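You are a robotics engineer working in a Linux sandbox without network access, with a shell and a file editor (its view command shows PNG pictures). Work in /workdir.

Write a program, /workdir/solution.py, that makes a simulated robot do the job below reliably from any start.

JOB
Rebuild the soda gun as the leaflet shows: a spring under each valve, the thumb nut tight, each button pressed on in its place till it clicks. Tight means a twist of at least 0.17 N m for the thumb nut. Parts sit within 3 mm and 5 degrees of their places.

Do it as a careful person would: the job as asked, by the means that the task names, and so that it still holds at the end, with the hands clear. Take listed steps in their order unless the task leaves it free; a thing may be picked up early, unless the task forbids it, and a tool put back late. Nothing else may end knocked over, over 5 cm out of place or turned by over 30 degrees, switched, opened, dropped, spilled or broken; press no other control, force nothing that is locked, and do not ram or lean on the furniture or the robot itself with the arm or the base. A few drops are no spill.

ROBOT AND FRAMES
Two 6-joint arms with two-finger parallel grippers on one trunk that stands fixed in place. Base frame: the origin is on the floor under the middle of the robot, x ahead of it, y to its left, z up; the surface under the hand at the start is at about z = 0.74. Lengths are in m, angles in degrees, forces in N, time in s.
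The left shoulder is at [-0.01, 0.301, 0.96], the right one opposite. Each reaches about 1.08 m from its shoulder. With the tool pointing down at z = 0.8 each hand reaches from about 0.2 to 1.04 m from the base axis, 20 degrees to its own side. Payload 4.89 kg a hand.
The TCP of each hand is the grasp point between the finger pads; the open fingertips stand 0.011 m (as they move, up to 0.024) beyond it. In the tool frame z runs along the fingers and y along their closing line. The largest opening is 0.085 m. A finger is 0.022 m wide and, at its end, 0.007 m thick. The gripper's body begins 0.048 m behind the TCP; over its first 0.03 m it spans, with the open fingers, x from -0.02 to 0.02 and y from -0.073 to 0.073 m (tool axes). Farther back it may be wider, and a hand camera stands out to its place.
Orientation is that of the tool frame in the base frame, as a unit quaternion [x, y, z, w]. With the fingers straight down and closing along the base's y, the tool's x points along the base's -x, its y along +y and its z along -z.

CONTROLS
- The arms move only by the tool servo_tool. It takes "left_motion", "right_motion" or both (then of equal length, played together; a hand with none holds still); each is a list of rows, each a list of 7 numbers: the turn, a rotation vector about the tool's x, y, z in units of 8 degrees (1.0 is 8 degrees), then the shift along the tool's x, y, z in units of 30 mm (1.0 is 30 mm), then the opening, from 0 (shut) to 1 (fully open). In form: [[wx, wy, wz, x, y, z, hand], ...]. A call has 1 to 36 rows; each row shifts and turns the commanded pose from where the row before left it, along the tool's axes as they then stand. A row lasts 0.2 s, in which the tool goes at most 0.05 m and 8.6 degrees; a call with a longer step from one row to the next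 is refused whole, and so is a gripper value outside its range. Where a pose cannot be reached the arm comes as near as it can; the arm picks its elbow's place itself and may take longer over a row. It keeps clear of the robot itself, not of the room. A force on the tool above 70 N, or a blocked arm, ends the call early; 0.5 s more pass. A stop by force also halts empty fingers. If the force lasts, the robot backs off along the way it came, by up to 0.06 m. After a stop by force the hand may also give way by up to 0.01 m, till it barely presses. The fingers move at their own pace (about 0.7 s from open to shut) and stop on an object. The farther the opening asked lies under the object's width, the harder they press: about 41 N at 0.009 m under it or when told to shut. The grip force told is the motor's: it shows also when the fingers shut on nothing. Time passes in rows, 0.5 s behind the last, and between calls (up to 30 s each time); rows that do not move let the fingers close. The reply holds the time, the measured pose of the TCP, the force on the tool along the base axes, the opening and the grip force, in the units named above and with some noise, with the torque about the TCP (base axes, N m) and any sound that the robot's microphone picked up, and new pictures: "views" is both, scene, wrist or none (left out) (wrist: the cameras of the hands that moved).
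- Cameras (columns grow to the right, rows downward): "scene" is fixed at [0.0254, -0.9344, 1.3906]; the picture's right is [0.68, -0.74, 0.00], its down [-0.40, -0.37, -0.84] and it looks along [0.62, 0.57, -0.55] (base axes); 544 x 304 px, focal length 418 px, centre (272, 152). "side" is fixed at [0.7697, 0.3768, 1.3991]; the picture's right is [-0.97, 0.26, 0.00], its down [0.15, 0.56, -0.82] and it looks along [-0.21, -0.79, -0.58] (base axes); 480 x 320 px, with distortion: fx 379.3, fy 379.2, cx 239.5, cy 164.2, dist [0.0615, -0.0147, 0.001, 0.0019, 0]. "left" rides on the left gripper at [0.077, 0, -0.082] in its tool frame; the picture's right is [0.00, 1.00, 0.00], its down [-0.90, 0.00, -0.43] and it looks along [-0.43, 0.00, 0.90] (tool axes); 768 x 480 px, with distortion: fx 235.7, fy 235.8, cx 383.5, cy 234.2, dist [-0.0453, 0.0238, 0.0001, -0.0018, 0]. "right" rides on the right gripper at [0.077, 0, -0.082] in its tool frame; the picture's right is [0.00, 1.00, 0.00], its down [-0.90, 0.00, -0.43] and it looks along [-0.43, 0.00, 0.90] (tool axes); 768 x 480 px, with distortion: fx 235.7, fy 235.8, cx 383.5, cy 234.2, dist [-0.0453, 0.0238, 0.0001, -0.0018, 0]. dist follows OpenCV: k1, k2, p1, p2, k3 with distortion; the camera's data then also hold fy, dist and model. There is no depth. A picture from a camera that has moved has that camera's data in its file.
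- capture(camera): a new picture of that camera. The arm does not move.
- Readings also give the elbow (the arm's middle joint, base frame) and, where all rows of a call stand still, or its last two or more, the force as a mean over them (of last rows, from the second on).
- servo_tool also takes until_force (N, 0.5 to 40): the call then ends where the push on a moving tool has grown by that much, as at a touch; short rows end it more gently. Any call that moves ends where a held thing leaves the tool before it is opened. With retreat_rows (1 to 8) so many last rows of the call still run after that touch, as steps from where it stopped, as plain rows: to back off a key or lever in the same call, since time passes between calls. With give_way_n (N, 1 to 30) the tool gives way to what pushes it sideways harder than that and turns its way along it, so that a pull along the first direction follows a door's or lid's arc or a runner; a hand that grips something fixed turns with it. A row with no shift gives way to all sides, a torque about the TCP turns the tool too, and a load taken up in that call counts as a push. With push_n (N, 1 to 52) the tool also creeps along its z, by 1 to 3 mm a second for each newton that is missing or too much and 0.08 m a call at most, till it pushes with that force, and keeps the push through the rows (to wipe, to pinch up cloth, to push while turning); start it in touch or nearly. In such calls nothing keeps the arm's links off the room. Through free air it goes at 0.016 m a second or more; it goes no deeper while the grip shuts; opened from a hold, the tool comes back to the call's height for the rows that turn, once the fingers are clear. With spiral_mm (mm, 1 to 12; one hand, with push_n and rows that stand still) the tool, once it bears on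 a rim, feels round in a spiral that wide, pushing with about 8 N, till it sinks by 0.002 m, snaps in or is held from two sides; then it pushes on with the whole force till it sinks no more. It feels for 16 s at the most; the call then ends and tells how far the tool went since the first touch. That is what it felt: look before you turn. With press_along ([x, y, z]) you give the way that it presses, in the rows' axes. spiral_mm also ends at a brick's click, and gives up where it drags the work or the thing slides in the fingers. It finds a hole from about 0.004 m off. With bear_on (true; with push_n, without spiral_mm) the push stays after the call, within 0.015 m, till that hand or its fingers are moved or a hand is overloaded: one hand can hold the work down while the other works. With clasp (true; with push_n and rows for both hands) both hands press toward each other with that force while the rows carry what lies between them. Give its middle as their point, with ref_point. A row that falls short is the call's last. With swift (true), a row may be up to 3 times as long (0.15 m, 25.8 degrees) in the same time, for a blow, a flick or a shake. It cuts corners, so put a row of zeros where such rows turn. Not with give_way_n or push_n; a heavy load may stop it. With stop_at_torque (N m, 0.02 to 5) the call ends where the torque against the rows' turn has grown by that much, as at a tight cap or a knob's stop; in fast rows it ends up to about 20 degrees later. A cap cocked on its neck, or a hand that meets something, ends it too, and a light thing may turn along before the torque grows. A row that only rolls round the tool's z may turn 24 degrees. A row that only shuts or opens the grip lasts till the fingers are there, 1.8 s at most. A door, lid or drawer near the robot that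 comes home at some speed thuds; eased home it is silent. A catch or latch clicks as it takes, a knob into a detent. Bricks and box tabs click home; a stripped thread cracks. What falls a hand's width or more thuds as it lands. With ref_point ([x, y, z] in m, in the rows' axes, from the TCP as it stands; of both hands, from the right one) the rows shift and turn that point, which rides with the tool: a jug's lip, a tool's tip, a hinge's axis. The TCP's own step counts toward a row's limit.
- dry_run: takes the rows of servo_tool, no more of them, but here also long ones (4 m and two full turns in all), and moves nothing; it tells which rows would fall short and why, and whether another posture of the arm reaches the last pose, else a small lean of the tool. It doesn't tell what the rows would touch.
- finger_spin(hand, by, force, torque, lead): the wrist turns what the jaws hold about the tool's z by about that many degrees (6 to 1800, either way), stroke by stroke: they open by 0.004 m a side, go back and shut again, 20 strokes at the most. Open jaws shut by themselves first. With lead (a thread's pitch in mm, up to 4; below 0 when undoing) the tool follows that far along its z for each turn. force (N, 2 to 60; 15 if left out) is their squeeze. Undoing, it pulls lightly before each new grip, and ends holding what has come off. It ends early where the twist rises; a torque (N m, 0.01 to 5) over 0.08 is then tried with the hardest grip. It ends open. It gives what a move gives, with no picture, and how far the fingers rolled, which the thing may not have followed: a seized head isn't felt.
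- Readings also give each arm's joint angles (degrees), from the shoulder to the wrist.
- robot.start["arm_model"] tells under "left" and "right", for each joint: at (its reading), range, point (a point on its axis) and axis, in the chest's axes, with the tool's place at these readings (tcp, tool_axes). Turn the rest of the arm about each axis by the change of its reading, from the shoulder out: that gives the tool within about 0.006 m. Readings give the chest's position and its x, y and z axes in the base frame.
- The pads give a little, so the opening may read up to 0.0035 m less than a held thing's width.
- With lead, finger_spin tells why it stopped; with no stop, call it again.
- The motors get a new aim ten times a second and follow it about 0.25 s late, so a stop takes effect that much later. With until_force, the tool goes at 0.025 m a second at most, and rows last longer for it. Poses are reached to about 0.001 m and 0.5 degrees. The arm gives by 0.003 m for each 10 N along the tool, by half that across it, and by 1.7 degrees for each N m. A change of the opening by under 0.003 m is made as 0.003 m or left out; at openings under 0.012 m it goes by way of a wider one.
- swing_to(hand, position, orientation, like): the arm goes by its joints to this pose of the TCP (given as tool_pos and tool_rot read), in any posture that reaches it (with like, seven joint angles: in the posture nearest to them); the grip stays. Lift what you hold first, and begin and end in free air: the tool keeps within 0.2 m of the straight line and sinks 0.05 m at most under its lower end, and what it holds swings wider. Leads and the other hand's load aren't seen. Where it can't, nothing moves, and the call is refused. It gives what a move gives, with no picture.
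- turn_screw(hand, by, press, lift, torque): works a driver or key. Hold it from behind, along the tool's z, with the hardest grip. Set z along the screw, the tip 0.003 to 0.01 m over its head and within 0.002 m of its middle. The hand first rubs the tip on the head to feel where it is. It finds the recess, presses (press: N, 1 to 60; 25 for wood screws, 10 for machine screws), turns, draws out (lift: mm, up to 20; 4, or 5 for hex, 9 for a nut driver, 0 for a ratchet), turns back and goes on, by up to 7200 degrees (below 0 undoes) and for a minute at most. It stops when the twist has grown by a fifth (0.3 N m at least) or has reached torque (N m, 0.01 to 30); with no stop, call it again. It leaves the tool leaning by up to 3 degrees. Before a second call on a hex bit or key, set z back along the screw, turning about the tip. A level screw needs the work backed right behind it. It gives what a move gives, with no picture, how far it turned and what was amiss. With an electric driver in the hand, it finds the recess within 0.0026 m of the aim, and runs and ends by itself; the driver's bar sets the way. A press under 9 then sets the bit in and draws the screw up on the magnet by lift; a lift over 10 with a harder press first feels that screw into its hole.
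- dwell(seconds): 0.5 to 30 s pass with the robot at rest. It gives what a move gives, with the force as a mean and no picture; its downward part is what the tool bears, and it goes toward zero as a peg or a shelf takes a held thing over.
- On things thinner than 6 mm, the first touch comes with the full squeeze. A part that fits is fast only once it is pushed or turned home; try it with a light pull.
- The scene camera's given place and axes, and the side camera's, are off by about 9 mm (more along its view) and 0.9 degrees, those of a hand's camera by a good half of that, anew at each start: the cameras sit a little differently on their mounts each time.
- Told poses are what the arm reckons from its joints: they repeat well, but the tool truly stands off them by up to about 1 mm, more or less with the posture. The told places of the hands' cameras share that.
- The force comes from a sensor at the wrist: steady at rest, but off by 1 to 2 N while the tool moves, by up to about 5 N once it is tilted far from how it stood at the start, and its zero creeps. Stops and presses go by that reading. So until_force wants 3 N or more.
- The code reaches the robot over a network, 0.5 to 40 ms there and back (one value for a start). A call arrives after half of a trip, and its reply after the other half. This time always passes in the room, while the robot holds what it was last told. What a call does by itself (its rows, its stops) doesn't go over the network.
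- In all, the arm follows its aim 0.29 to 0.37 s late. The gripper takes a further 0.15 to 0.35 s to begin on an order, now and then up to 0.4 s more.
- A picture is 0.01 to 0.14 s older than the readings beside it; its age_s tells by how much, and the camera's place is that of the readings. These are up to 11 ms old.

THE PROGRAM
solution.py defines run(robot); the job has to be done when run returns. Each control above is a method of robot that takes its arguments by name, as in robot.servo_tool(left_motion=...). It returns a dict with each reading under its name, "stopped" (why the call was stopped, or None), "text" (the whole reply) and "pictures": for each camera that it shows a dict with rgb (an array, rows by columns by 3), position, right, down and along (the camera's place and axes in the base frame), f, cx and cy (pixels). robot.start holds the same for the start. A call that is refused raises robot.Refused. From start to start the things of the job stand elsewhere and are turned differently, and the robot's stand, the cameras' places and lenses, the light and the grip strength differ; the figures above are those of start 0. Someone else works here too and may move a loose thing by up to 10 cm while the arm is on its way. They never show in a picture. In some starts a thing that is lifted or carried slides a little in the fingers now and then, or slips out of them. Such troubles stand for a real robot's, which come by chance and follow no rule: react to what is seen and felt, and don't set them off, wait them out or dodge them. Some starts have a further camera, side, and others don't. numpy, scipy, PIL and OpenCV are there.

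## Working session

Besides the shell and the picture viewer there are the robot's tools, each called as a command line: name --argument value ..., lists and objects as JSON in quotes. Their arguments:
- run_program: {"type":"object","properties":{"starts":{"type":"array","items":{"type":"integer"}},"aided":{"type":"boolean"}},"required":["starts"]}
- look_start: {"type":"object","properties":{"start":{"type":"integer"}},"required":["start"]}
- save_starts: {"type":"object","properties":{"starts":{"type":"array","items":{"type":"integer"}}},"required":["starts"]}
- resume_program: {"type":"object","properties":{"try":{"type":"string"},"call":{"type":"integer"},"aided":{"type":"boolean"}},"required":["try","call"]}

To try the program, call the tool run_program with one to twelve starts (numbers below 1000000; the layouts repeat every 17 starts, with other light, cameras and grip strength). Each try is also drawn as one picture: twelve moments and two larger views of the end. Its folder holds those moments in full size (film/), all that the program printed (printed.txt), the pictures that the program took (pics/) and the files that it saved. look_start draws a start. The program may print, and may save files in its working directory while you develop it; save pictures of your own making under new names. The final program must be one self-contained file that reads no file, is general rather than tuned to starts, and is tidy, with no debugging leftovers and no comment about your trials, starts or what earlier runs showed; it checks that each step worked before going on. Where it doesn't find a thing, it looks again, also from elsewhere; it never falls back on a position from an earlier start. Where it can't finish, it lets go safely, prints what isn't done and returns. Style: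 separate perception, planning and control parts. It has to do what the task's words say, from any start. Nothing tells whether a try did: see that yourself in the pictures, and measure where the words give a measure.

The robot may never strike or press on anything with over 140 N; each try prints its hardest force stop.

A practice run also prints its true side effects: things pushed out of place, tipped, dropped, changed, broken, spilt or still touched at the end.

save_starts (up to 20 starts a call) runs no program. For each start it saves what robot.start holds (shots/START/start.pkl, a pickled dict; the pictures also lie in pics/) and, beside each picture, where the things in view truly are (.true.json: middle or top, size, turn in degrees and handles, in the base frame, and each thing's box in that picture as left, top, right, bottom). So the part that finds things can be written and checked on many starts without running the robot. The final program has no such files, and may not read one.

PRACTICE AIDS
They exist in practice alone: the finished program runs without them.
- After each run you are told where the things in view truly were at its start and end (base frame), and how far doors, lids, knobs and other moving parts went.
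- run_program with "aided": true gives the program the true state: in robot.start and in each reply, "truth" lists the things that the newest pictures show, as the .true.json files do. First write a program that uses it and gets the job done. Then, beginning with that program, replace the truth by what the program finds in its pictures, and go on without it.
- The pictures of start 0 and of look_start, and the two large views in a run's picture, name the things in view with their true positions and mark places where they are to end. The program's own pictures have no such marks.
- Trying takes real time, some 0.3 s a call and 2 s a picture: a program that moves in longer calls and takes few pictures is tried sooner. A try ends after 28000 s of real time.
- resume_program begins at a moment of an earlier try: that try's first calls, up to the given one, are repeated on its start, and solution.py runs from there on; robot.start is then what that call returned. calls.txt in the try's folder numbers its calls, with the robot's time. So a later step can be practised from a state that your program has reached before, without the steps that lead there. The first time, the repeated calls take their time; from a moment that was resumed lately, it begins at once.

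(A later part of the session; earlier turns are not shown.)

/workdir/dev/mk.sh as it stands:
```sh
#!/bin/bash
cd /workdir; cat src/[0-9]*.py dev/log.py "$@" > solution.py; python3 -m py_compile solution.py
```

```bash
cd /workdir; cat src/14_parts.py; cat dev/lib.py; dev/mk.sh; ls runs
```

```text
GOOD_SCORE = {"spring": 0.5, "spool": 0.6, "nut": 0.77, "button": 0.77, "white": 0.66}
LYING_MARGIN = 0.04


@dataclass(eq=False)
class Part:
    """A small loose part; a button goes by its colour."""
    name: str
    centre: np.ndarray
    axis: np.ndarray = field(default_factory=UP.copy)    # from its foot to its top
    score: float = 0.0

    kind = property(lambda self: "button" if self.name in BUTTONS else self.name)
    length = property(lambda self: SHAPES[self.kind][-1][2])
    radius = property(lambda self: SHAPES[self.kind][0][0])
    lying = property(lambda self: abs(self.axis[2]) < 0.5)
    upright = property(lambda self: self.axis[2] > 0.5)
    doubt = property(lambda self: GOOD_SCORE.get(self.name, GOOD_SCORE[self.kind]) - self.score)

    def along(self, height):
        """The point of its axis at some height over its foot."""
        return self.centre + self.axis * (height - self.length / 2)

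    def circle(self, radius, height, count=24):
        across = unit(np.cross(self.axis, [0.6, 0.7, 0.4]))
        angles = np.linspace(0, 2 * np.pi, count, endpoint=False)[:, None]
        return self.along(height) + radius * (np.cos(angles) * across + np.sin(angles) * np.cross(self.axis, across))

    def resting(self, level, axis):
        """The same part lying or standing on a level."""
        height = self.radius if abs(axis[2]) < 0.5 else self.length / 2
        return replace(self, centre=np.array([*self.centre[:2], level + height]), axis=axis)


def edge_field(layers):
    """Oriented edge strength that saturates at 1, as the three entries of a structure tensor."""
    across, down = ([cv2.Sobel(layer, -1, *order, scale=1 / 8) for layer in layers] for order in ((1, 0), (0, 1)))
    tensor = np.dstack([sum(a * a for a in across), sum(d * d for d in down),
                        2 ** 0.5 * sum(a * d for a, d in zip(across, down))])
    power = tensor[..., 0] + tensor[..., 1] + 1e-12
    slope = np.sqrt(power)
    slope = (slope - 2 * np.percentile(slope[::3, ::3], 30)).clip(0)
    return (tensor * (slope / (slope + 0.025) / power)[..., None]).astype(np.float32)


def draw_part(view, part, origin, size):
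    """A shaded sketch of a part and its silhouette, in a square patch of a picture."""
    canvas, silhouette = np.zeros((2, 4 * size, 4 * size), np.uint8)

    def polygon(*circles):
        pixels = (view.project(np.vstack(circles)) - origin + 0.5) * 4 - 0.5
        return cv2.convexHull(np.round(pixels * 16).astype(np.int32))

    top_first = (view.camera.p - part.centre) @ part.axis > 0
    for radius, low, high in SHAPES[part.kind][::1 if top_first else -1]:
        body = polygon(part.circle(radius, low), part.circle(radius, high))
        cv2.fillConvexPoly(silhouette, body, 255, shift=4)
        if part.kind == "spring":
            wire = max(1, round(4 * 0.0011 * view.scale(part.centre)))
            for height in np.linspace(low + 0.0005, high - 0.0005, 5):
                cv2.polylines(canvas, [polygon(part.circle(radius - 0.0006, height))], True, 130, wire, shift=4)
            continue
        end = high if top_first else low
        cv2.fillConvexPoly(canvas, body, 60, shift=4)
        cv2.fillConvexPoly(canvas, polygon(part.circle(radius, end)), 90, shift=4)
        if part.kind == "nut" or part.kind == "button" and not top_first:
            cv2.fillConvexPoly(canvas, polygon(part.circle(0.0033, end)), 0, shift=4)
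    sketch, silhouette = (cv2.resize(image, (size, size), interpolation=cv2.INTER_AREA).astype(np.float32) / 255
                          for image in (canvas, silhouette))
    return cv2.GaussianBlur(sketch, (0, 0), 1.1), silhouette


def match_part(view, part, shifts):
    """How well a part's edges explain a picture (0 to 1), for each of a grid of shifts."""
    scale = view.scale(part.centre)
    half, reach = int(0.027 * scale) + 4, int(1.6 * np.abs(shifts).max() * scale) + 3
    middle = view.project(part.centre)
    origin = np.round(middle) - half
    sketch, silhouette = draw_part(view, part, origin, 2 * half + 1)
    template = edge_field([sketch])
    window = (ndi.distance_transform_edt(silhouette < 0.5) < 0.003 * scale + 1.5).astype(np.float32)
    cut = np.float32([[1, 0, reach - origin[0]], [0, 1, reach - origin[1]]])
    patch = cv2.warpAffine(view.edges, cut, (2 * (half + reach) + 1,) * 2, flags=cv2.INTER_NEAREST)
    energy = np.sum(template ** 2)
    overlap = cv2.matchTemplate(patch, template, cv2.TM_CCORR)
    present = cv2.matchTemplate(np.sum(patch ** 2, axis=2), window, cv2.TM_CCORR).clip(0)
    score = overlap / np.sqrt(energy * (present + 0.1 * energy))
    pixels = view.project(part.centre + shifts) - middle + reach
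    return ndi.map_coordinates(score, [pixels[..., 1], pixels[..., 0]], order=3, mode="nearest")


def slide_part(views, part, reach):
    """The part shifted on its level to where it best explains the pictures."""
    shifts = level_grid(np.zeros(3), reach, reach / 12)
    weights = np.array([np.linalg.norm(part.centre - view.camera.p) ** -3 for view in views])
    score = sum(weight * match_part(view, part, shifts) for view, weight in zip(views, weights / weights.sum()))
    peak = np.unravel_index(score.argmax(), score.shape)
    return replace(part, centre=part.centre + shifts[peak], score=float(score[peak]))


def fit_standing(views, part, scene):
    def rest(part, axis):
        return part.resting(scene.level(part.centre, part.radius), axis)

    fit = slide_part(views, rest(part, UP), 0.011)
    fits = [slide_part(views, rest(fit, axis), 0.004) for axis in ((UP, -UP) if part.kind == "button" else (UP,))]
    return max(fits, key=lambda fit: fit.score)


def fit_lying(views, part, scene):
    level = scene.level(part.centre)
    span = 360 if part.kind in ("spool", "button") else 180
    lying = max((slide_part(views, part.resting(level, heading(yaw)), 0.012) for yaw in range(0, span, 20)),
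                key=lambda fit: fit.score)
    yaw = bearing(lying.axis)
    return max((slide_part(views, replace(lying, axis=heading(yaw + turn)), 0.003) for turn in range(-12, 13, 3)),
               key=lambda fit: fit.score)


def roundness(view, height):
    """Per pixel: how much there are edges in all directions within a small part's width."""
    blur = 0.0045 * view.focal[0] / (view.camera.p[2] - height)
    xx, yy, xy = np.moveaxis(cv2.GaussianBlur(view.edges, (0, 0), blur), -1, 0)
    return xx + yy - np.sqrt((xx - yy) ** 2 + 2 * xy ** 2)


def fuse(views, grid, solids, measure):
    """A measure per pixel as a map on a level grid, in which near views count most; and where it is known."""
    total, weights = np.zeros((2, *grid.shape[:2]))
    for view in views:
        weight = view.visible(grid, solids) / np.linalg.norm(grid - view.camera.p, axis=-1) ** 6
        total += weight * view.sample(grid, measure(view))
        weights += weight
    return total / np.maximum(weights, 1e-9), weights > 0


def names_by_colour(view, point):
    """The parts that have the colour seen about a point."""
    grid = level_grid(point, 0.009, 0.001)
    colours = view.sample(grid, view.rgb)[np.linalg.norm(grid - point, axis=-1) < 0.009].clip(1)
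    vividness = np.ptp(np.log(colours + 20), axis=1)
    colour = colours[vividness >= np.percentile(vividness, 80)].mean(axis=0)
    hue, saturation, _ = cv2.cvtColor(np.float32([[colour / 255]]), cv2.COLOR_RGB2HSV)[0, 0]
    warm = 17 < hue < 65
    if saturation > (0.33 if warm else 0.2):
        name = min(BUTTON_HUES, key=lambda name: abs(wrap(hue - BUTTON_HUES[name])))
        if abs(wrap(hue - BUTTON_HUES[name])) > 22:
            return []
        return [name, "nut"] if warm else [name]
    return ["spool", "white"] if warm and saturation > 0.135 else ["spring", "white"]


def identify(views, point, scene):
    """The part that best explains what some pictures show about a point, or None."""
    def merit(fit):
        return fit.score - 0.04 * (fit.name == "white") - LYING_MARGIN * fit.lying

    fits = [fit_standing(views, Part(name, point), scene) for name in names_by_colour(views[0], point)]
    if fits and max(fit.score for fit in fits) > 0.4:
        fits += [fit_lying(views[:2], Part(fit.name, point), scene) for fit in fits
                 if fit.score > max(other.score for other in fits) - 0.1]
        fits = [slide_part(views, fit, 0.0015) for fit in fits]
    return max(fits, key=merit, default=None)


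def glints(view, point):
    """Whether something about a point is much brighter than its surroundings."""
    grid = level_grid(point, 0.016, 0.0005)
    gray, inside = view.sample(grid), np.linalg.norm(grid - point, axis=-1) < 0.008
    return np.percentile(gray[inside], 97) > 1.3 * np.median(gray[~inside]) + 5


def spot_parts(views, scene, grid):
    """The small parts on a level grid, and which of its points could be seen."""
    solids = scene.solids()
    response, seen = fuse(views, grid, solids, lambda view: roundness(view, grid[0, 0, 2]))
    peaks = (response == ndi.maximum_filter(response, 9)) & (response > 0.22)
    parts = []
    for point in grid[1:-1, 1:-1][peaks[1:-1, 1:-1]]:
        near = sorted((view for view in views if view.visible(level_grid(point, 0.004, 0.004), solids).all()),
                      key=lambda view: np.linalg.norm(view.camera.p - point))[:3]
        if not near or scene.in_clutter(point):
            continue
        if scene.level(point) > TABLE_Z and "spring" in names_by_colour(near[0], point) and not glints(near[0], point):
            continue
        part = identify(near, point, scene)
        if part and part.name in ("spring", "white") and scene.misleading(part.centre):
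            part.score -= 0.1
        if part and part.doubt < 0.1:
            parts.append(part)
    parts.sort(key=lambda part: part.doubt)
    return [part for k, part in enumerate(parts)
            if all(np.linalg.norm(part.centre - other.centre) > 0.011 for other in parts[:k])], seen


def find_clutter(views, scene, grid):
    """Points on top of the things that are too big for parts and are not known otherwise."""
    solids = scene.solids(0.008) + [scene.gun.world(box_corners(*GUN_FOOT) * 1.1)]
    if scene.rack:
        solids.append(scene.rack.world(box_corners(*RACK_BOX) * 1.15))
    edges, _ = fuse(views, grid, solids, lambda view: view.edges[..., 0] + view.edges[..., 1])
    colour, _ = fuse(views, grid, solids, lambda view: np.hypot(*tones(view.rgb)[1:]))
    labels, _ = ndi.label((edges > 0.5) | (colour > 0.4))
    spans = [max(rows.stop - rows.start, columns.stop - columns.start) for rows, columns in ndi.find_objects(labels)]
    bulky = ndi.binary_opening(colour > 0.4, np.ones((15, 15)))
    long_ones = np.isin(labels, 1 + np.flatnonzero(np.array(spans) > 55))
    heights = np.where(ndi.binary_dilation(bulky, iterations=4) & (labels > 0), 0.045,
                       np.where(long_ones, np.where(colour > 0.4, 0.035, 0.014), 0.0))
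    points = np.dstack([grid[..., :2], TABLE_Z + heights])[::2, ::2]
    return points[heights[::2, ::2] > 0]
import glob,os,sys,pickle,json
exec(''.join(open(f).read() for f in sorted(glob.glob('/workdir/src/[0-9]*.py'))))
np.set_printoptions(precision=4,suppress=True,linewidth=200)
def startview(s,side='right'):
    d=pickle.load(open(f'/workdir/shots/{s}/start.pkl','rb'))
    return View(d['pictures'][side],0.085,Calibration())
def truth(s):
    th={}
    for f in glob.glob(f'/workdir/shots/{s%17}/pics/*.true.json'):
        for t in json.load(open(f))['things']: th[(t['name'],tuple(t['centre']))]=t
    return [th[k] for k in sorted(th)]
def disp(im,g=0.7): return (255*(np.clip(im,0,255)/255.)**g).astype(np.uint8)[...,::-1].copy()
def tile(ims,cols,f):
    h=max(i.shape[0] for i in ims); w=max(i.shape[1] for i in ims)
    ims=[cv2.copyMakeBorder(i if i.ndim==3 else cv2.cvtColor(i,cv2.COLOR_GRAY2BGR),0,h-i.shape[0]+2,0,w-i.shape[1]+2,0) for i in ims]
    while len(ims)%cols: ims.append(ims[0]*0)
    cv2.imwrite(f,np.vstack([np.hstack(ims[i:i+cols]) for i in range(0,len(ims),cols)]))
def load(f,cal=None):
    d=pickle.load(open(f,'rb')); p=dict(d['picture']); p['rgb']=cv2.imdecode(p['rgb'],1)
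    v=View(p,d['width'],cal or (Calibration(*d['cal']) if 'cal' in d else Calibration(d['offset'],d['correction']))); v.d=d; v.tag=d['tag']; v.name=f
    return v
def views(run,tag='',**k):
    out=[]
    for f in sorted(glob.glob(f'/workdir/runs/{run}/v[0-9]*.pkl')):
        if pickle.load(open(f,'rb'))['tag'].startswith(tag): out.append(load(f,**k))
    return out
def crop(v,p,half=50,scale=3,g=0.7):
    u=np.round(v.project(np.array(p,float))).astype(int); im=cv2.copyMakeBorder(disp(v.rgb,g),400,400,400,400,0)
    u=np.clip(u,-300,[1060,780])+400
    return cv2.resize(im[u[1]-half:u[1]+half,u[0]-half:u[0]+half][::-1,::-1],None,fx=scale,fy=scale,interpolation=cv2.INTER_CUBIC)
RUNS=sorted(r for r in os.listdir('/workdir/runs') if r.startswith(('013','014')))
def calviews(run,tag):
    off,c,gp,gy=pickle.load(open(f'/workdir/runs/{run}/cal2.pkl','rb'))
    cal=Calibration(off,c); gun=Frame.level(gp,gy)
    cal.white=white_balance(views(run,'cal',cal=cal)[:1],gun)
    return views(run,tag,cal=cal),gun
def runtruth(run):
    out=[]
    for f in sorted(glob.glob(f'/workdir/runs/{run}/v[0-9]*.pkl')):
        for t in pickle.load(open(f,'rb')).get('truth') or []:
            if not any(o['name']==t['name'] and np.linalg.norm(np.array(o['centre'])-t['centre'])<0.006 for o in out): out.append(t)
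    return out
def runscene(run):
    lf,rk,pl=pickle.load(open(f'/workdir/runs/{run}/scene.pkl','rb'))
    return [(Frame.level(p,y),w) for p,y,w in lf],Frame.level(*rk),Frame.level(*pl)
NAME={'valve spring':'spring','valve spool':'spool','thumb nut':'nut'}
def tname(t): return NAME.get(t['name'],t['name'].split()[0])
002_start0
003_start0
005_start0
006_start0
006_start4
007_start3
008_start3
009_start3
010_start3
011_start3
012_start3
013_start1020
013_start1021
013_start1022
013_start1023
013_start1024
013_start1025
014_start1026
014_start1027
014_start1028
014_start1029
014_start1030
014_start1031
014_start1032
014_start1033
014_start1034
014_start1035
014_start1036
```

run_program --starts '[3]' --aided true

```text
start 3: the program ran to its end; ended at 750 s after 275 calls; force stops 0; side effects: none; picture: runs/015_start3/film.png
truly, at the start (base frame, m): valve spring middle [0.574, -0.05, 0.748], turned -26.0 degrees; valve spool middle [0.767, -0.406, 0.754], turned -161.0 degrees; valve spring middle [0.788, -0.343, 0.748], turned 113.0 degrees; valve spool middle [0.481, -0.059, 0.754], turned 46.0 degrees; valve spring middle [0.655, -0.068, 0.748], turned 14.0 degrees; valve spool middle [0.602, -0.318, 0.754], turned -68.0 degrees; valve spring middle [0.439, -0.293, 0.748], turned -68.0 degrees; valve spool middle [0.723, -0.543, 0.754], turned 27.0 degrees; valve spring middle [0.407, -0.208, 0.748], turned -64.0 degrees; valve spool middle [0.396, -0.259, 0.754], turned 138.0 degrees; valve spring middle [0.569, -0.459, 0.748], turned -74.0 degrees; valve spool middle [0.776, -0.219, 0.754], turned 112.0 degrees; button plate middle [0.698, -0.15, 0.756], turned 7.0 degrees; thumb nut middle [0.759, -0.451, 0.748], turned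 54.0 degrees; white push button middle [0.513, -0.426, 0.747], turned 53.0 degrees; yellow push button middle [0.459, -0.405, 0.747], turned -6.0 degrees
truly, at the end (base frame, m): valve spring middle [0.676, -0.294, 0.805], turned -19.0 degrees; valve spring middle [0.676, -0.242, 0.805], turned 75.0 degrees; valve spool middle [0.704, -0.242, 0.827], turned 46.0 degrees; valve spring middle [0.676, -0.268, 0.805], turned 16.0 degrees; valve spool middle [0.704, -0.268, 0.827], turned 23.0 degrees; valve spring middle [0.704, -0.295, 0.805], turned -75.0 degrees; valve spring middle [0.705, -0.268, 0.805], turned -77.0 degrees; valve spool middle [0.705, -0.295, 0.827], turned 138.0 degrees; valve spring middle [0.705, -0.243, 0.805], turned -76.0 degrees; valve spool middle [0.676, -0.242, 0.827], turned 142.0 degrees; button plate middle [0.69, -0.284, 0.828], turned -90.0 degrees; thumb nut middle [0.69, -0.329, 0.839], turned 105.0 degrees; white push button middle [0.704, -0.243, 0.838], turned 53.0 degrees; yellow push button middle [0.704, -0.269, 0.838], turned -7.0 degrees; red push button middle [0.704, -0.295, 0.838], turned -177.0 degrees; blue push button middle [0.676, -0.243, 0.838], turned -21.0 degrees
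```

View /workdir/runs/015_start3/film.png

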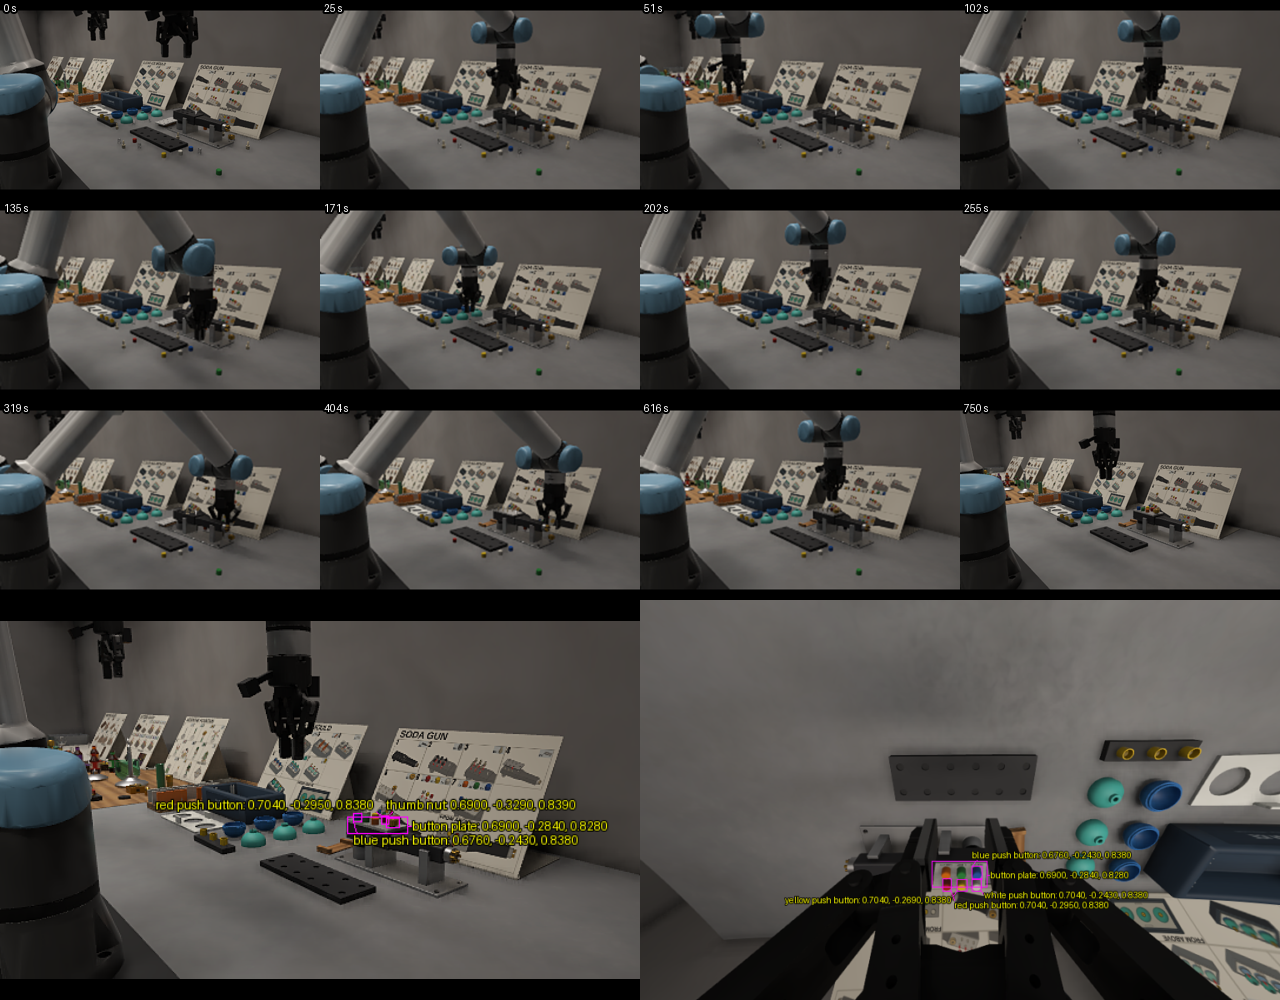

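```bash
cd /workdir; ls runs/015_start3 | head -80 | tr '\n' ' '; cat runs/015_start3/printed.txt | head; grep -v '^  #' runs/015_start3/log.txt | cut -c1-220
```

```text
calls.txt film film.png log.txt pics printed.txt solution.py v0004.pkl v0006.pkl v0008.pkl v0011.pkl v0013.pkl v0015.pkl v0017.pkl v0019.pkl v0021.pkl v0024.pkl v0026.pkl v0028.pkl v0030.pkl v0032.pkl v0034.pkl v0036.pkl v0038.pkl v0040.pkl v0042.pkl v0053.pkl v0063.pkl v0073.pkl v0083.pkl v0094.pkl v0105.pkl v0116.pkl v0127.pkl v0138.pkl v0149.pkl v0160.pkl v0171.pkl v0177.pkl v0184.pkl v0202.pkl v0214.pkl v0226.pkl v0238.pkl v0250.pkl v0262.pkl > calibrate  -> ([ 0.0043 -0.0023  0.0067 -0.0004  0.002   0.0024], [ 0.6902 -0.2687  0.825 ] y-90.1, 0.1887) 1.7s
> find_leaflets  -> (([ 0.8177 -0.3151  0.74  ] y2.0, 0.4167), ([0.8542 0.2763 0.74  ] y0.0, 0.4400)) 0.3s
> refit_plate  -> [ 0.6825 -0.1524  0.7579] y7.2 0.1s
> find_plate  -> [ 0.6825 -0.1524  0.7579] y7.2 5.6s
> find_rack  -> [ 0.5401 -0.2565  0.752 ] y90.0 2.5s
> survey (.) -> None 24.5s
> inspect (., spring[ 0.4394 -0.2931  0.748 ] 0.63) -> spring[ 0.4401 -0.2929  0.748 ] 0.74 1.1s
> plan_grasp  -> Grasp([ 0.4401 -0.2929  0.7711] s-90 p0 w0.012 turn0) 0.0s
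> take (., Grasp([ 0.4401 -0.2929  0.7711] s-90 p0 w0.012 turn0)) -> True 0.0s
> lower  -> 0.0060 0.4s
> fit_spring (., 0) -> True 1.6s
> inspect (., spring[ 0.407  -0.2084  0.748 ] 0.60) -> spring[ 0.4072 -0.2077  0.748 ] 0.67 1.4s
> plan_grasp  -> Grasp([ 0.4072 -0.2077  0.7711] s-90 p0 w0.012 turn0) 0.0s
> take (., Grasp([ 0.4072 -0.2077  0.7711] s-90 p0 w0.012 turn0)) -> True 0.0s
> lower  -> 0.0060 0.4s
> fit_spring (., 1) -> True 1.9s
> inspect (., spring[ 0.5686 -0.4594  0.748 ] 0.64) -> spring[ 0.569  -0.4592  0.748 ] 0.68 0.9s
> plan_grasp  -> Grasp([ 0.569  -0.4592  0.7711] s-90 p0 w0.012 turn0) 0.0s
> take (., Grasp([ 0.569  -0.4592  0.7711] s-90 p0 w0.012 turn0)) -> True 0.0s
> lower  -> 0.0057 0.5s
> fit_spring (., 2) -> True 1.5s
> inspect (., spring[ 0.5734 -0.0509  0.748 ] 0.62) -> spring[ 0.5743 -0.0503  0.748 ] 0.68 0.8s
> plan_grasp  -> Grasp([ 0.5743 -0.0503  0.7711] s-90 p0 w0.012 turn0) 0.0s
> take (., Grasp([ 0.5743 -0.0503  0.7711] s-90 p0 w0.012 turn0)) -> True 0.0s
> lower  -> 0.0048 0.4s
> fit_spring (., 3) -> True 1.3s
> inspect (., spring[ 0.6543 -0.0687  0.748 ] 0.61) -> spring[ 0.6551 -0.0682  0.748 ] 0.70 0.7s
> plan_grasp  -> Grasp([ 0.6551 -0.0682  0.7711] s-90 p0 w0.012 turn0) 0.0s
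> take (., Grasp([ 0.6551 -0.0682  0.7711] s-90 p0 w0.012 turn0)) -> True 0.0s
> lower  -> 0.0062 0.3s
> fit_spring (., 4) -> True 1.1s
> inspect (., spring[ 0.7873 -0.3423  0.748 ] 0.57) -> spring[ 0.7887 -0.3431  0.748 ] 0.67 1.2s
> plan_grasp  -> Grasp([ 0.7887 -0.3431  0.7711] s-60 p0 w0.012 turn0) 0.7s
> take (., Grasp([ 0.7887 -0.3431  0.7711] s-60 p0 w0.012 turn0)) -> True 0.1s
> lower  -> 0.0057 0.4s
> fit_spring (., 5) -> True 2.3s
> inspect (., spool[ 0.3962 -0.2584  0.754 ] 0.81) -> spool[ 0.3965 -0.2588  0.754 ] 0.68 0.6s
> plan_grasp  -> Grasp([ 0.3965 -0.2588  0.781 ] s-90 p0 w0.006 turn0) 0.0s
> take (., Grasp([ 0.3965 -0.2588  0.781 ] s-90 p0 w0.006 turn0)) -> True 0.0s
> lower  -> 0.0121 0.4s
> fit_spool (., 0) -> True 1.1s
> inspect (., spool[ 0.6023 -0.318   0.754 ] 0.73) -> spool[ 0.6021 -0.3183  0.754 ] 0.73 0.9s
> plan_grasp  -> Grasp([ 0.6021 -0.3183  0.781 ] s0 p0 w0.006 turn0) 0.3s
> take (., Grasp([ 0.6021 -0.3183  0.781 ] s0 p0 w0.006 turn0)) -> True 0.2s
> lower  -> 0.0118 0.7s
> fit_spool (., 1) -> True 2.1s
> inspect (., spool[ 0.4807 -0.0592  0.754 ] 0.76) -> spool[ 0.481  -0.0589  0.754 ] 0.65 1.8s
> plan_grasp  -> Grasp([ 0.481  -0.0589  0.781 ] s-90 p0 w0.006 turn0) 0.0s
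> take (., Grasp([ 0.481  -0.0589  0.781 ] s-90 p0 w0.006 turn0)) -> True 0.0s
> lower  -> 0.0120 0.4s
> fit_spool (., 2) -> True 2.3s
> inspect (., spool[ 0.7225 -0.5423  0.754 ] 0.79) -> spool[ 0.7229 -0.5426  0.754 ] 0.69 1.1s
> plan_grasp  -> Grasp([ 0.7229 -0.5426  0.781 ] s-90 p0 w0.006 turn0) 0.0s
> take (., Grasp([ 0.7229 -0.5426  0.781 ] s-90 p0 w0.006 turn0)) -> True 0.0s
> lower  -> 0.0118 0.5s
> fit_spool (., 3) -> True 1.7s
> inspect (., spool[ 0.7665 -0.4057  0.754 ] 0.72) -> spool[ 0.767 -0.406  0.754] 0.66 1.1s
> plan_grasp  -> Grasp([ 0.767 -0.406  0.781] s-160 p0 w0.006 turn0) 0.2s
> take (., Grasp([ 0.767 -0.406  0.781] s-160 p0 w0.006 turn0)) -> True 0.1s
> lower  -> 0.0117 0.7s
> fit_spool (., 4) -> True 2.1s
> inspect (., spool[ 0.7763 -0.2193  0.754 ] 0.74) -> spool[ 0.7763 -0.2194  0.754 ] 0.71 1.9s
> plan_grasp  -> Grasp([ 0.7763 -0.2194  0.781 ] s-120 p0 w0.006 turn0) 0.1s
> take (., Grasp([ 0.7763 -0.2194  0.781 ] s-120 p0 w0.006 turn0)) -> True 0.2s
> lower  -> 0.0123 0.4s
> fit_spool (., 5) -> True 2.7s
> refit_plate  -> [ 0.6823 -0.1522  0.7577] y7.1 0.1s
> find_plate  -> [ 0.6823 -0.1522  0.7577] y7.1 0.7s
> plan_plate_grasp  -> Grasp([ 0.7364 -0.1454  0.7693] s7 p0 w0.058 turn0) 0.2s
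> take (., Grasp([ 0.7364 -0.1454  0.7693] s7 p0 w0.058 turn0), 0.0400) -> True 0.0s
> refit_plate  -> [ 0.6897 -0.2689  0.8662] y-89.9 0.0s
> lower  -> 0.0128 0.0s
> fit_plate (.) -> True 1.7s
> inspect (., nut[ 0.7594 -0.4503  0.748 ] 0.83) -> nut[ 0.7593 -0.4508  0.748 ] 0.85 1.1s
> plan_grasp  -> Grasp([ 0.7593 -0.4508  0.7687] s-170 p0 w0.025 turn0) 0.2s
> take (., Grasp([ 0.7593 -0.4508  0.7687] s-170 p0 w0.025 turn0)) -> True 0.1s
> lower  -> 0.0052 0.5s
> top_height  -> 0.0220 0.0s
> fit_nut (.) -> True 2.2s
> inspect (., red[ 0.4569 -0.2359  0.747 ] 0.87) -> red[ 0.4576 -0.236   0.747 ] 0.82 0.5s
> plan_grasp  -> Grasp([ 0.4576 -0.236   0.771 ] s-90 p0 w0.016 turn0) 0.0s
> take (., Grasp([ 0.4576 -0.236   0.771 ] s-90 p0 w0.016 turn0)) -> True 0.0s
> lower  -> 0.0086 0.4s
> press  -> True 0.0s
> fit_button (., 0) -> True 1.0s
> inspect (., yellow[ 0.4591 -0.4046  0.747 ] 0.87) -> yellow[ 0.4593 -0.4047  0.747 ] 0.85 1.3s
> plan_grasp  -> Grasp([ 0.4593 -0.4047  0.771 ] s-90 p0 w0.016 turn0) 0.0s
> take (., Grasp([ 0.4593 -0.4047  0.771 ] s-90 p0 w0.016 turn0)) -> True 0.0s
> lower  -> 0.0088 0.4s
> press  -> True 0.0s
> fit_button (., 1) -> True 1.8s
> inspect (., white[ 0.5124 -0.4253  0.747 ] 0.76) -> white[ 0.513  -0.4256  0.747 ] 0.74 1.7s
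> plan_grasp  -> Grasp([ 0.513  -0.4256  0.771 ] s-90 p0 w0.016 turn0) 0.0s
> take (., Grasp([ 0.513  -0.4256  0.771 ] s-90 p0 w0.016 turn0)) -> True 0.0s
> lower  -> 0.0087 0.4s
> press  -> True 0.0s
> fit_button (., 2) -> True 2.2s
> inspect (., orange[ 0.7749 -0.3081  0.747 ] 0.81) -> orange[ 0.7748 -0.3077  0.747 ] 0.85 0.8s
> plan_grasp  -> Grasp([ 0.7748 -0.3077  0.771 ] s-30 p0 w0.016 turn0) 0.7s
> take (., Grasp([ 0.7748 -0.3077  0.771 ] s-30 p0 w0.016 turn0)) -> True 0.1s
> lower  -> 0.0091 0.5s
> press  -> True 0.0s
> fit_button (., 3) -> True 2.1s
> inspect (., green[ 0.5056 -0.5858  0.747 ] 0.87) -> green[ 0.5062 -0.5866  0.747 ] 0.79 0.6s
> plan_grasp  -> Grasp([ 0.5062 -0.5866  0.771 ] s-90 p0 w0.016 turn0) 0.0s
> take (., Grasp([ 0.5062 -0.5866  0.771 ] s-90 p0 w0.016 turn0)) -> True 0.0s
> lower  -> 0.0081 0.5s
> press  -> True 0.0s
> fit_button (., 4) -> True 1.2s
> inspect (., blue[ 0.5626 -0.4251  0.747 ] 0.85) -> blue[ 0.5627 -0.4249  0.747 ] 0.82 1.1s
> plan_grasp  -> Grasp([ 0.5627 -0.4249  0.771 ] s-90 p0 w0.016 turn0) 0.0s
> take (., Grasp([ 0.5627 -0.4249  0.771 ] s-90 p0 w0.016 turn0)) -> True 0.0s
> lower  -> 0.0082 0.4s
> press  -> True 0.0s
> fit_button (., 5) -> True 1.6s
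END calls 275 clock 750 real 905 cpu 64
```

```bash
cd /workdir; grep -n '' runs/015_start3/log.txt | sed -n '/fit_spool (., 5)/,/fit_button (., 0)/p' | cut -d: -f2- | cut -c1-330
```

```text
> fit_spool (., 5) -> True 2.7s
  #169 servo22  t373.2 p[0.7723, -0.1405, 0.8114] F[0.1, 0.6, 1.1] w0.0705 f0 
  #170 swing  t374.0 p[0.7733, -0.1411, 0.8116] F[-0.1, 0.3, 0.8] w0.0705 f0 
  #171 look fit_plate
> refit_plate  -> [ 0.6823 -0.1522  0.7577] y7.1 0.1s
> find_plate  -> [ 0.6823 -0.1522  0.7577] y7.1 0.7s
> plan_plate_grasp  -> Grasp([ 0.7364 -0.1454  0.7693] s7 p0 w0.058 turn0) 0.2s
  #172 servo4  t376.5 p[0.736, -0.1455, 0.8094] F[0.9, -0.2, 0.2] w0.0705 f0 
  #173 servo8 {'until_force': 4.0} t378.7 p[0.7364, -0.1454, 0.7691] F[0.0, 0.3, 1.0] w0.0705 f0 
  #174 servo1  t380.0 p[0.7364, -0.1454, 0.7692] F[0.1, 0.6, 1.2] w0.0581 f32 
> take (., Grasp([ 0.7364 -0.1454  0.7693] s7 p0 w0.058 turn0), 0.0400) -> True 0.0s
  #175 servo4  t381.4 p[0.7363, -0.1453, 0.8092] F[-0.7, 0.5, 0.0] w0.0581 f32 
  #176 servo22  t386.9 p[0.69, -0.3234, 0.8776] F[0.0, 0.3, 0.5] w0.0581 f32 
  #177 look fit_plate
> refit_plate  -> [ 0.6897 -0.2689  0.8662] y-89.9 0.0s
  #178 servo3  t388.2 p[0.6899, -0.3233, 0.8755] F[0.5, 0.1, 0.3] w0.0581 f31 
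  #179 servo15 {'until_force': 4.0} t391.8 p[0.6905, -0.3235, 0.8444] F[-0.1, -0.5, 1.3] w0.0581 f32 {'stopped': "stopped in row 15 (right hand): the force on the tool changed by as much as was asked; the commanded pose now lies on the row's line, as far along as the tool got"}
> lower  -> 0.0128 0.0s
  #180 servo2  t393.2 p[0.6905, -0.3234, 0.8444] F[0.2, -0.6, 0.9] w0.0699 f0 
  #181 servo5  t394.9 p[0.6899, -0.3233, 0.9002] F[0.3, 0.2, 0.9] w0.0699 f0 
> fit_plate (.) -> True 1.7s
  #182 servo11  t397.9 p[0.7587, -0.5265, 0.826] F[0.0, -0.1, 0.5] w0.0373 f0 
  #183 swing  t398.8 p[0.7592, -0.5269, 0.8258] F[0.2, 0.3, 0.7] w0.0373 f0 
  #184 look inspect nut 0.7594 -0.4503 0.7480
> inspect (., nut[ 0.7594 -0.4503  0.748 ] 0.83) -> nut[ 0.7593 -0.4508  0.748 ] 0.85 1.1s
> plan_grasp  -> Grasp([ 0.7593 -0.4508  0.7687] s-170 p0 w0.025 turn0) 0.2s
  #185 servo17  t404.1 p[0.7596, -0.4505, 0.8087] F[0.1, 0.0, 0.6] w0.0373 f0 
  #186 servo8 {'until_force': 4.0} t406.4 p[0.7593, -0.4507, 0.7685] F[-0.1, -0.4, 0.8] w0.0373 f0 
  #187 servo1  t407.9 p[0.7592, -0.4507, 0.7684] F[-0.4, -0.3, 0.8] w0.0248 f32 
> take (., Grasp([ 0.7593 -0.4508  0.7687] s-170 p0 w0.025 turn0)) -> True 0.1s
  #188 servo4  t409.3 p[0.7591, -0.4506, 0.8092] F[-0.5, 0.1, -0.2] w0.0248 f32 
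  #189 servo19  t414.4 p[0.6903, -0.33, 0.8874] F[0.1, 0.4, 0.1] w0.0248 f32 
  #190 servo11 {'until_force': 4.0} t417.1 p[0.69, -0.3301, 0.8655] F[-0.6, 0.6, 0.8] w0.0248 f32 {'stopped': "stopped in row 11 (right hand): the force on the tool changed by as much as was asked; the commanded pose now lies on the row's line, as far along as the tool got"}
> lower  -> 0.0052 0.5s
  #191 finge {'by': 1800, 'force': 15, 'torque': 0.28, 'lead': np.float64(1.0)} t482.4 p[0.6903, -0.3293, 0.8636] F[-0.2, 0.0, 0.9] w0.0381 f0 {'fingers rolled': 970.0, 'strokes': 6}
  #192 finge {'by': 1800, 'force': 15, 'torque': 0.28, 'lead': np.float64(1.0)} t546.5 p[0.6899, -0.3286, 0.8627] F[-0.2, 0.2, 0.4] w0.0381 f0 {'fingers rolled': 900.0, 'strokes': 6}
  #193 finge {'by': 1800, 'force': 15, 'torque': 0.28, 'lead': np.float64(1.0)} t584.1 p[0.6905, -0.329, 0.8627] F[-0.4, 0.3, 0.4] w0.0373 f0 {'stopped': 'the twist at the wrist rose to the torque asked for', 'fingers rolled': 316.0, 'strokes': 4}
  #194 servo5  t585.8 p[0.6906, -0.329, 0.8999] F[-0.3, 0.3, 0.2] w0.0373 f0 
  #195 servo3  t587.1 p[0.6901, -0.3297, 0.8886] F[0.1, -0.3, 1.0] w0.0000 f23 
  #196 swing  t587.9 p[0.6901, -0.3296, 0.8887] F[0.2, 0.0, 0.7] w0.0000 f23 
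  #197 servo1  t588.8 p[0.6901, -0.3296, 0.8887] F[0.1, -0.2, 0.7] w0.0000 f23 
  #198 servo10 {'until_force': 4.0} t591.1 p[0.69, -0.3297, 0.8708] F[0.1, 0.1, 1.8] w0.0000 f22 {'stopped': "stopped in row 9 (right hand): the force on the tool changed by as much as was asked; the commanded pose now lies on the row's line, as far along as the tool got"}
> top_height  -> 0.0220 0.0s
  #199 servo4  t592.5 p[0.6901, -0.3297, 0.8996] F[0.2, 0.0, 0.7] w0.0000 f23 
> fit_nut (.) -> True 2.2s
  #200 servo11  t595.5 p[0.4565, -0.3123, 0.8254] F[0.1, -0.2, 0.6] w0.0281 f0 
  #201 swing  t596.4 p[0.4564, -0.3122, 0.8255] F[0.3, 0.1, 0.6] w0.0281 f0 
  #202 look inspect red 0.4569 -0.2359 0.7470
> inspect (., red[ 0.4569 -0.2359  0.747 ] 0.87) -> red[ 0.4576 -0.236   0.747 ] 0.82 0.5s
> plan_grasp  -> Grasp([ 0.4576 -0.236   0.771 ] s-90 p0 w0.016 turn0) 0.0s
  #203 servo4  t598.3 p[0.4572, -0.2361, 0.8111] F[0.2, -0.2, 0.7] w0.0281 f0 
  #204 servo8 {'until_force': 4.0} t600.6 p[0.4577, -0.2359, 0.7711] F[0.5, 0.6, 0.8] w0.0281 f0 
  #205 servo1  t601.9 p[0.4577, -0.2359, 0.7711] F[0.6, 0.4, 0.8] w0.0159 f32 
> take (., Grasp([ 0.4576 -0.236   0.771 ] s-90 p0 w0.016 turn0)) -> True 0.0s
  #206 servo4  t603.3 p[0.4574, -0.2359, 0.8109] F[0.4, 0.3, 0.1] w0.0159 f31 
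  #207 servo16  t607.6 p[0.7036, -0.2946, 0.89] F[0.3, 0.6, 0.6] w0.0159 f32 
  #208 servo12 {'until_force': 4.0} t610.6 p[0.7038, -0.2946, 0.8634] F[0.6, 0.2, 1.5] w0.0159 f31 {'stopped': "stopped in row 12 (right hand): the force on the tool changed by as much as was asked; the commanded pose now lies on the row's line, as far along as the tool got"}
> lower  -> 0.0086 0.4s
  #209 servo13 {'until_force': 16} t613.4 p[0.7039, -0.2946, 0.8622] F[0.5, -0.1, 1.3] w0.0159 f32 {'stopped': "stopped in row 12 (right hand): the force on the tool changed by as much as was asked; the commanded pose now lies on the row's line, as far along as the tool got", 'heard': 'snap'}
> press  -> True 0.0s
  #210 servo2  t614.7 p[0.7039, -0.2946, 0.8622] F[0.0, -0.3, 1.1] w0.0219 f0 
  #211 servo4  t616.1 p[0.7038, -0.2947, 0.8995] F[0.6, -0.2, 0.1] w0.0219 f0 
> fit_button (., 0) -> True 1.0s
```

run_program --starts '[0,1,4,5]' --aided true

```text
start 0: the program ran to its end; ended at 760 s after 286 calls; force stops 0; side effects: none; picture: runs/016_start0/film.png
truly, at the start (base frame, m): valve spring middle [0.536, -0.488, 0.748], turned -18.0 degrees; valve spool middle [0.441, -0.149, 0.754], turned -104.0 degrees; valve spring middle [0.614, -0.198, 0.748], turned -177.0 degrees; valve spool middle [0.63, -0.163, 0.754], turned 110.0 degrees; valve spring middle [0.561, -0.625, 0.748], turned 109.0 degrees; valve spool middle [0.582, -0.084, 0.754], turned -86.0 degrees; valve spring middle [0.717, -0.529, 0.748], turned -118.0 degrees; valve spool middle [0.739, -0.175, 0.754], turned -38.0 degrees; valve spring middle [0.484, -0.487, 0.748], turned -38.0 degrees; valve spool middle [0.704, -0.178, 0.746], turned 179.0 degrees; valve spring middle [0.756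, -0.53, 0.748], turned 31.0 degrees; valve spool middle [0.615, -0.126, 0.754], turned 86.0 degrees; button plate middle [0.719, -0.11, 0.756], turned 5.0 degrees; thumb nut middle [0.765, -0.657, 0.748], turned 96.0 degrees; white push button middle [0.399, -0.498, 0.747], turned -150.0 degrees; yellow push button middle [0.57, -0.451, 0.747], turned 4.0 degrees
truly, at the end (base frame, m): valve spring middle [0.704, -0.269, 0.805], turned -13.0 degrees; valve spool middle [0.704, -0.294, 0.827], turned -104.0 degrees; valve spring middle [0.676, -0.295, 0.805], turned 152.0 degrees; valve spool middle [0.704, -0.243, 0.827], turned 109.0 degrees; valve spring middle [0.704, -0.243, 0.805], turned 105.0 degrees; valve spool middle [0.704, -0.269, 0.827], turned -86.0 degrees; valve spring middle [0.676, -0.269, 0.805], turned -169.0 degrees; valve spool middle [0.676, -0.243, 0.827], turned -39.0 degrees; valve spring middle [0.705, -0.295, 0.805], turned -56.0 degrees; valve spool middle [0.677, -0.268, 0.827], turned -128.0 degrees; valve spring middle [0.676, -0.243, 0.805], turned 34.0 degrees; valve spool middle [0.676, -0.294, 0.827], turned 86.0 degrees; button plate middle [0.69, -0.284, 0.828], turned -90.0 degrees; thumb nut middle [0.69, -0.33, 0.839], turned 75.0 degrees; white push button middle [0.704, -0.242, 0.838], turned -150.0 degrees; yellow push button middle [0.704, -0.268, 0.838], turned 4.0 degrees

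start 1: the program ran to its end; ended at 771 s after 286 calls; force stops 0; side effects: none; picture: runs/016_start1/film.png
truly, at the start (base frame, m): valve spring middle [0.616, -0.325, 0.748], turned -36.0 degrees; valve spool middle [0.661, -0.132, 0.746], turned 2.0 degrees; valve spring middle [0.635, -0.464, 0.748], turned -28.0 degrees; valve spool middle [0.584, -0.39, 0.754], turned 82.0 degrees; valve spring middle [0.542, 0.0, 0.748], turned 131.0 degrees; valve spool middle [0.465, -0.365, 0.754], turned 30.0 degrees; valve spring middle [0.424, -0.296, 0.748], turned -11.0 degrees; valve spool middle [0.607, -0.259, 0.754], turned 53.0 degrees; valve spring middle [0.621, -0.165, 0.748], turned 83.0 degrees; valve spool middle [0.557, -0.033, 0.754], turned -25.0 degrees; valve spring middle [0.63, -0.131, 0.748], turned 76.0 degrees; valve spool middle [0.703, -0.489, 0.754], turned 106.0 degrees; button plate middle [0.69, -0.065, 0.756], turned 0.0 degrees; thumb nut middle [0.342, -0.318, 0.748], turned -65.0 degrees; white push button middle [0.427, -0.224, 0.747], turned -171.0 degrees; yellow push button middle [0.605, -0.039, 0.747], turned 165.0 degrees
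truly, at the end (base frame, m): valve spring middle [0.705, -0.219, 0.805], turned -104.0 degrees; valve spool middle [0.677, -0.193, 0.827], turned -47.0 degrees; valve spring middle [0.705, -0.192, 0.805], turned -11.0 degrees; valve spool middle [0.705, -0.218, 0.827], turned 82.0 degrees; valve spring middle [0.676, -0.193, 0.805], turned 143.0 degrees; valve spool middle [0.704, -0.245, 0.827], turned 29.0 degrees; valve spring middle [0.704, -0.245, 0.805], turned -14.0 degrees; valve spool middle [0.704, -0.193, 0.827], turned 123.0 degrees; valve spring middle [0.676, -0.245, 0.805], turned 45.0 degrees; valve spool middle [0.676, -0.245, 0.827], turned -25.0 degrees; valve spring middle [0.677, -0.218, 0.805], turned 22.0 degrees; valve spool middle [0.677, -0.218, 0.827], turned 105.0 degrees; button plate middle [0.691, -0.234, 0.828], turned -90.0 degrees; thumb nut middle [0.69, -0.28, 0.839], turned -101.0 degrees; white push button middle [0.705, -0.193, 0.838], turned -171.0 degrees; yellow push button middle [0.705, -0.219, 0.838], turned 124.0 degrees

start 4: the program ran to its end; ended at 1086 s after 507 calls; force stops 0; side effects: none; picture: runs/016_start4/film.png
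truly, at the start (base frame, m): valve spring middle [0.687, -0.061, 0.748], turned 116.0 degrees; valve spool middle [0.532, -0.155, 0.754], turned 58.0 degrees; valve spring middle [0.842, -0.219, 0.748], turned -158.0 degrees; valve spool middle [0.797, -0.425, 0.754], turned -71.0 degrees; valve spring middle [0.666, 0.044, 0.748], turned -112.0 degrees; valve spool middle [0.444, -0.062, 0.754], turned 175.0 degrees; valve spring middle [0.804, -0.336, 0.748], turned 140.0 degrees; valve spool middle [0.585, -0.295, 0.762], turned 108.0 degrees; valve spring middle [0.505, -0.416, 0.748], turned 157.0 degrees; valve spool middle [0.846, -0.109, 0.754], turned 4.0 degrees; valve spring middle [0.539, 0.01, 0.748], turned 20.0 degrees; valve spool middle [0.842, -0.343, 0.754], turned 105.0 degrees; button plate middle [0.772, -0.009, 0.756], turned -4.0 degrees; thumb nut middle [0.575, -0.461, 0.748], turned 40.0 degrees; white push button middle [0.839, -0.295, 0.747], turned 20.0 degrees; yellow push button middle [0.429, -0.157, 0.747], turned 175.0 degrees
truly, at the end (base frame, m): valve spring middle [0.726, -0.143, 0.805], turned 104.0 degrees; valve spool middle [0.754, -0.143, 0.827], turned 148.0 degrees; valve spring middle [0.726, -0.169, 0.805], turned -101.0 degrees; valve spool middle [0.726, -0.143, 0.827], turned -113.0 degrees; valve spring middle [0.726, -0.195, 0.805], turned -107.0 degrees; valve spool middle [0.754, -0.195, 0.827], turned 175.0 degrees; valve spring middle [0.754, -0.143, 0.805], turned 136.0 degrees; valve spool middle [0.754, -0.169, 0.827], turned 108.0 degrees; valve spring middle [0.754, -0.195, 0.805], turned 164.0 degrees; valve spool middle [0.726, -0.194, 0.827], turned -2.0 degrees; valve spring middle [0.754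, -0.169, 0.805], turned 7.0 degrees; valve spool middle [0.726, -0.169, 0.827], turned 105.0 degrees; button plate middle [0.772, -0.009, 0.756], turned -4.0 degrees; thumb nut middle [0.575, -0.461, 0.748], turned 40.0 degrees; white push button middle [0.839, -0.295, 0.747], turned 20.0 degrees; yellow push button middle [0.429, -0.157, 0.747], turned 175.0 degrees
Stopped: the button plate would not go in place. Not done: button plate, thumb nut, red button, yellow button, white button, orange button, green button, blue button.

start 5: the program ran to its end; ended at 719 s after 339 calls; force stops 0; side effects: none; picture: runs/016_start5/film.png
truly, at the start (base frame, m): valve spring middle [0.715, -0.115, 0.748], turned 137.0 degrees; valve spool middle [0.5, -0.267, 0.754], turned -75.0 degrees; valve spring middle [0.495, -0.169, 0.748], turned -39.0 degrees; valve spool middle [0.795, -0.491, 0.754], turned -174.0 degrees; valve spring middle [0.659, -0.036, 0.748], turned -133.0 degrees; valve spool middle [0.706, -0.386, 0.754], turned -110.0 degrees; valve spring middle [0.669, -0.481, 0.748], turned 97.0 degrees; valve spool middle [0.88, -0.185, 0.754], turned 175.0 degrees; valve spring middle [0.695, -0.422, 0.748], turned 59.0 degrees; valve spool middle [0.583, -0.374, 0.754], turned -104.0 degrees; valve spring middle [0.565, -0.136, 0.748], turned 131.0 degrees; valve spool middle [0.544, -0.503, 0.754], turned -51.0 degrees; button plate middle [0.835, -0.105, 0.756], turned -9.0 degrees; thumb nut middle [0.839, -0.526, 0.748], turned -138.0 degrees; white push button middle [0.881, -0.421, 0.747], turned -108.0 degrees; yellow push button middle [0.862, -0.263, 0.747], turned -24.0 degrees
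truly, at the end (base frame, m): valve spring middle [0.776, -0.192, 0.805], turned 76.0 degrees; valve spool middle [0.804, -0.245, 0.827], turned -74.0 degrees; valve spring middle [0.805, -0.244, 0.805], turned -59.0 degrees; valve spool middle [0.776, -0.218, 0.827], turned -173.0 degrees; valve spring middle [0.777, -0.218, 0.805], turned -127.0 degrees; valve spool middle [0.777, -0.244, 0.827], turned -160.0 degrees; valve spring middle [0.804, -0.192, 0.805], turned 121.0 degrees; valve spool middle [0.777, -0.192, 0.827], turned -145.0 degrees; valve spring middle [0.776, -0.244, 0.805], turned 118.0 degrees; valve spool middle [0.805, -0.192, 0.827], turned -103.0 degrees; valve spring middle [0.804, -0.218, 0.805], turned 63.0 degrees; valve spool middle [0.804, -0.218, 0.827], turned -51.0 degrees; button plate middle [0.835, -0.105, 0.756], turned -9.0 degrees; thumb nut middle [0.839, -0.526, 0.748], turned -138.0 degrees; white push button middle [0.881, -0.421, 0.747], turned -108.0 degrees; yellow push button middle [0.862, -0.263, 0.747], turned -24.0 degrees
Stopped: the button plate would not go in place. Not done: button plate, thumb nut, red button, yellow button, white button, orange button, green button, blue button.
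```

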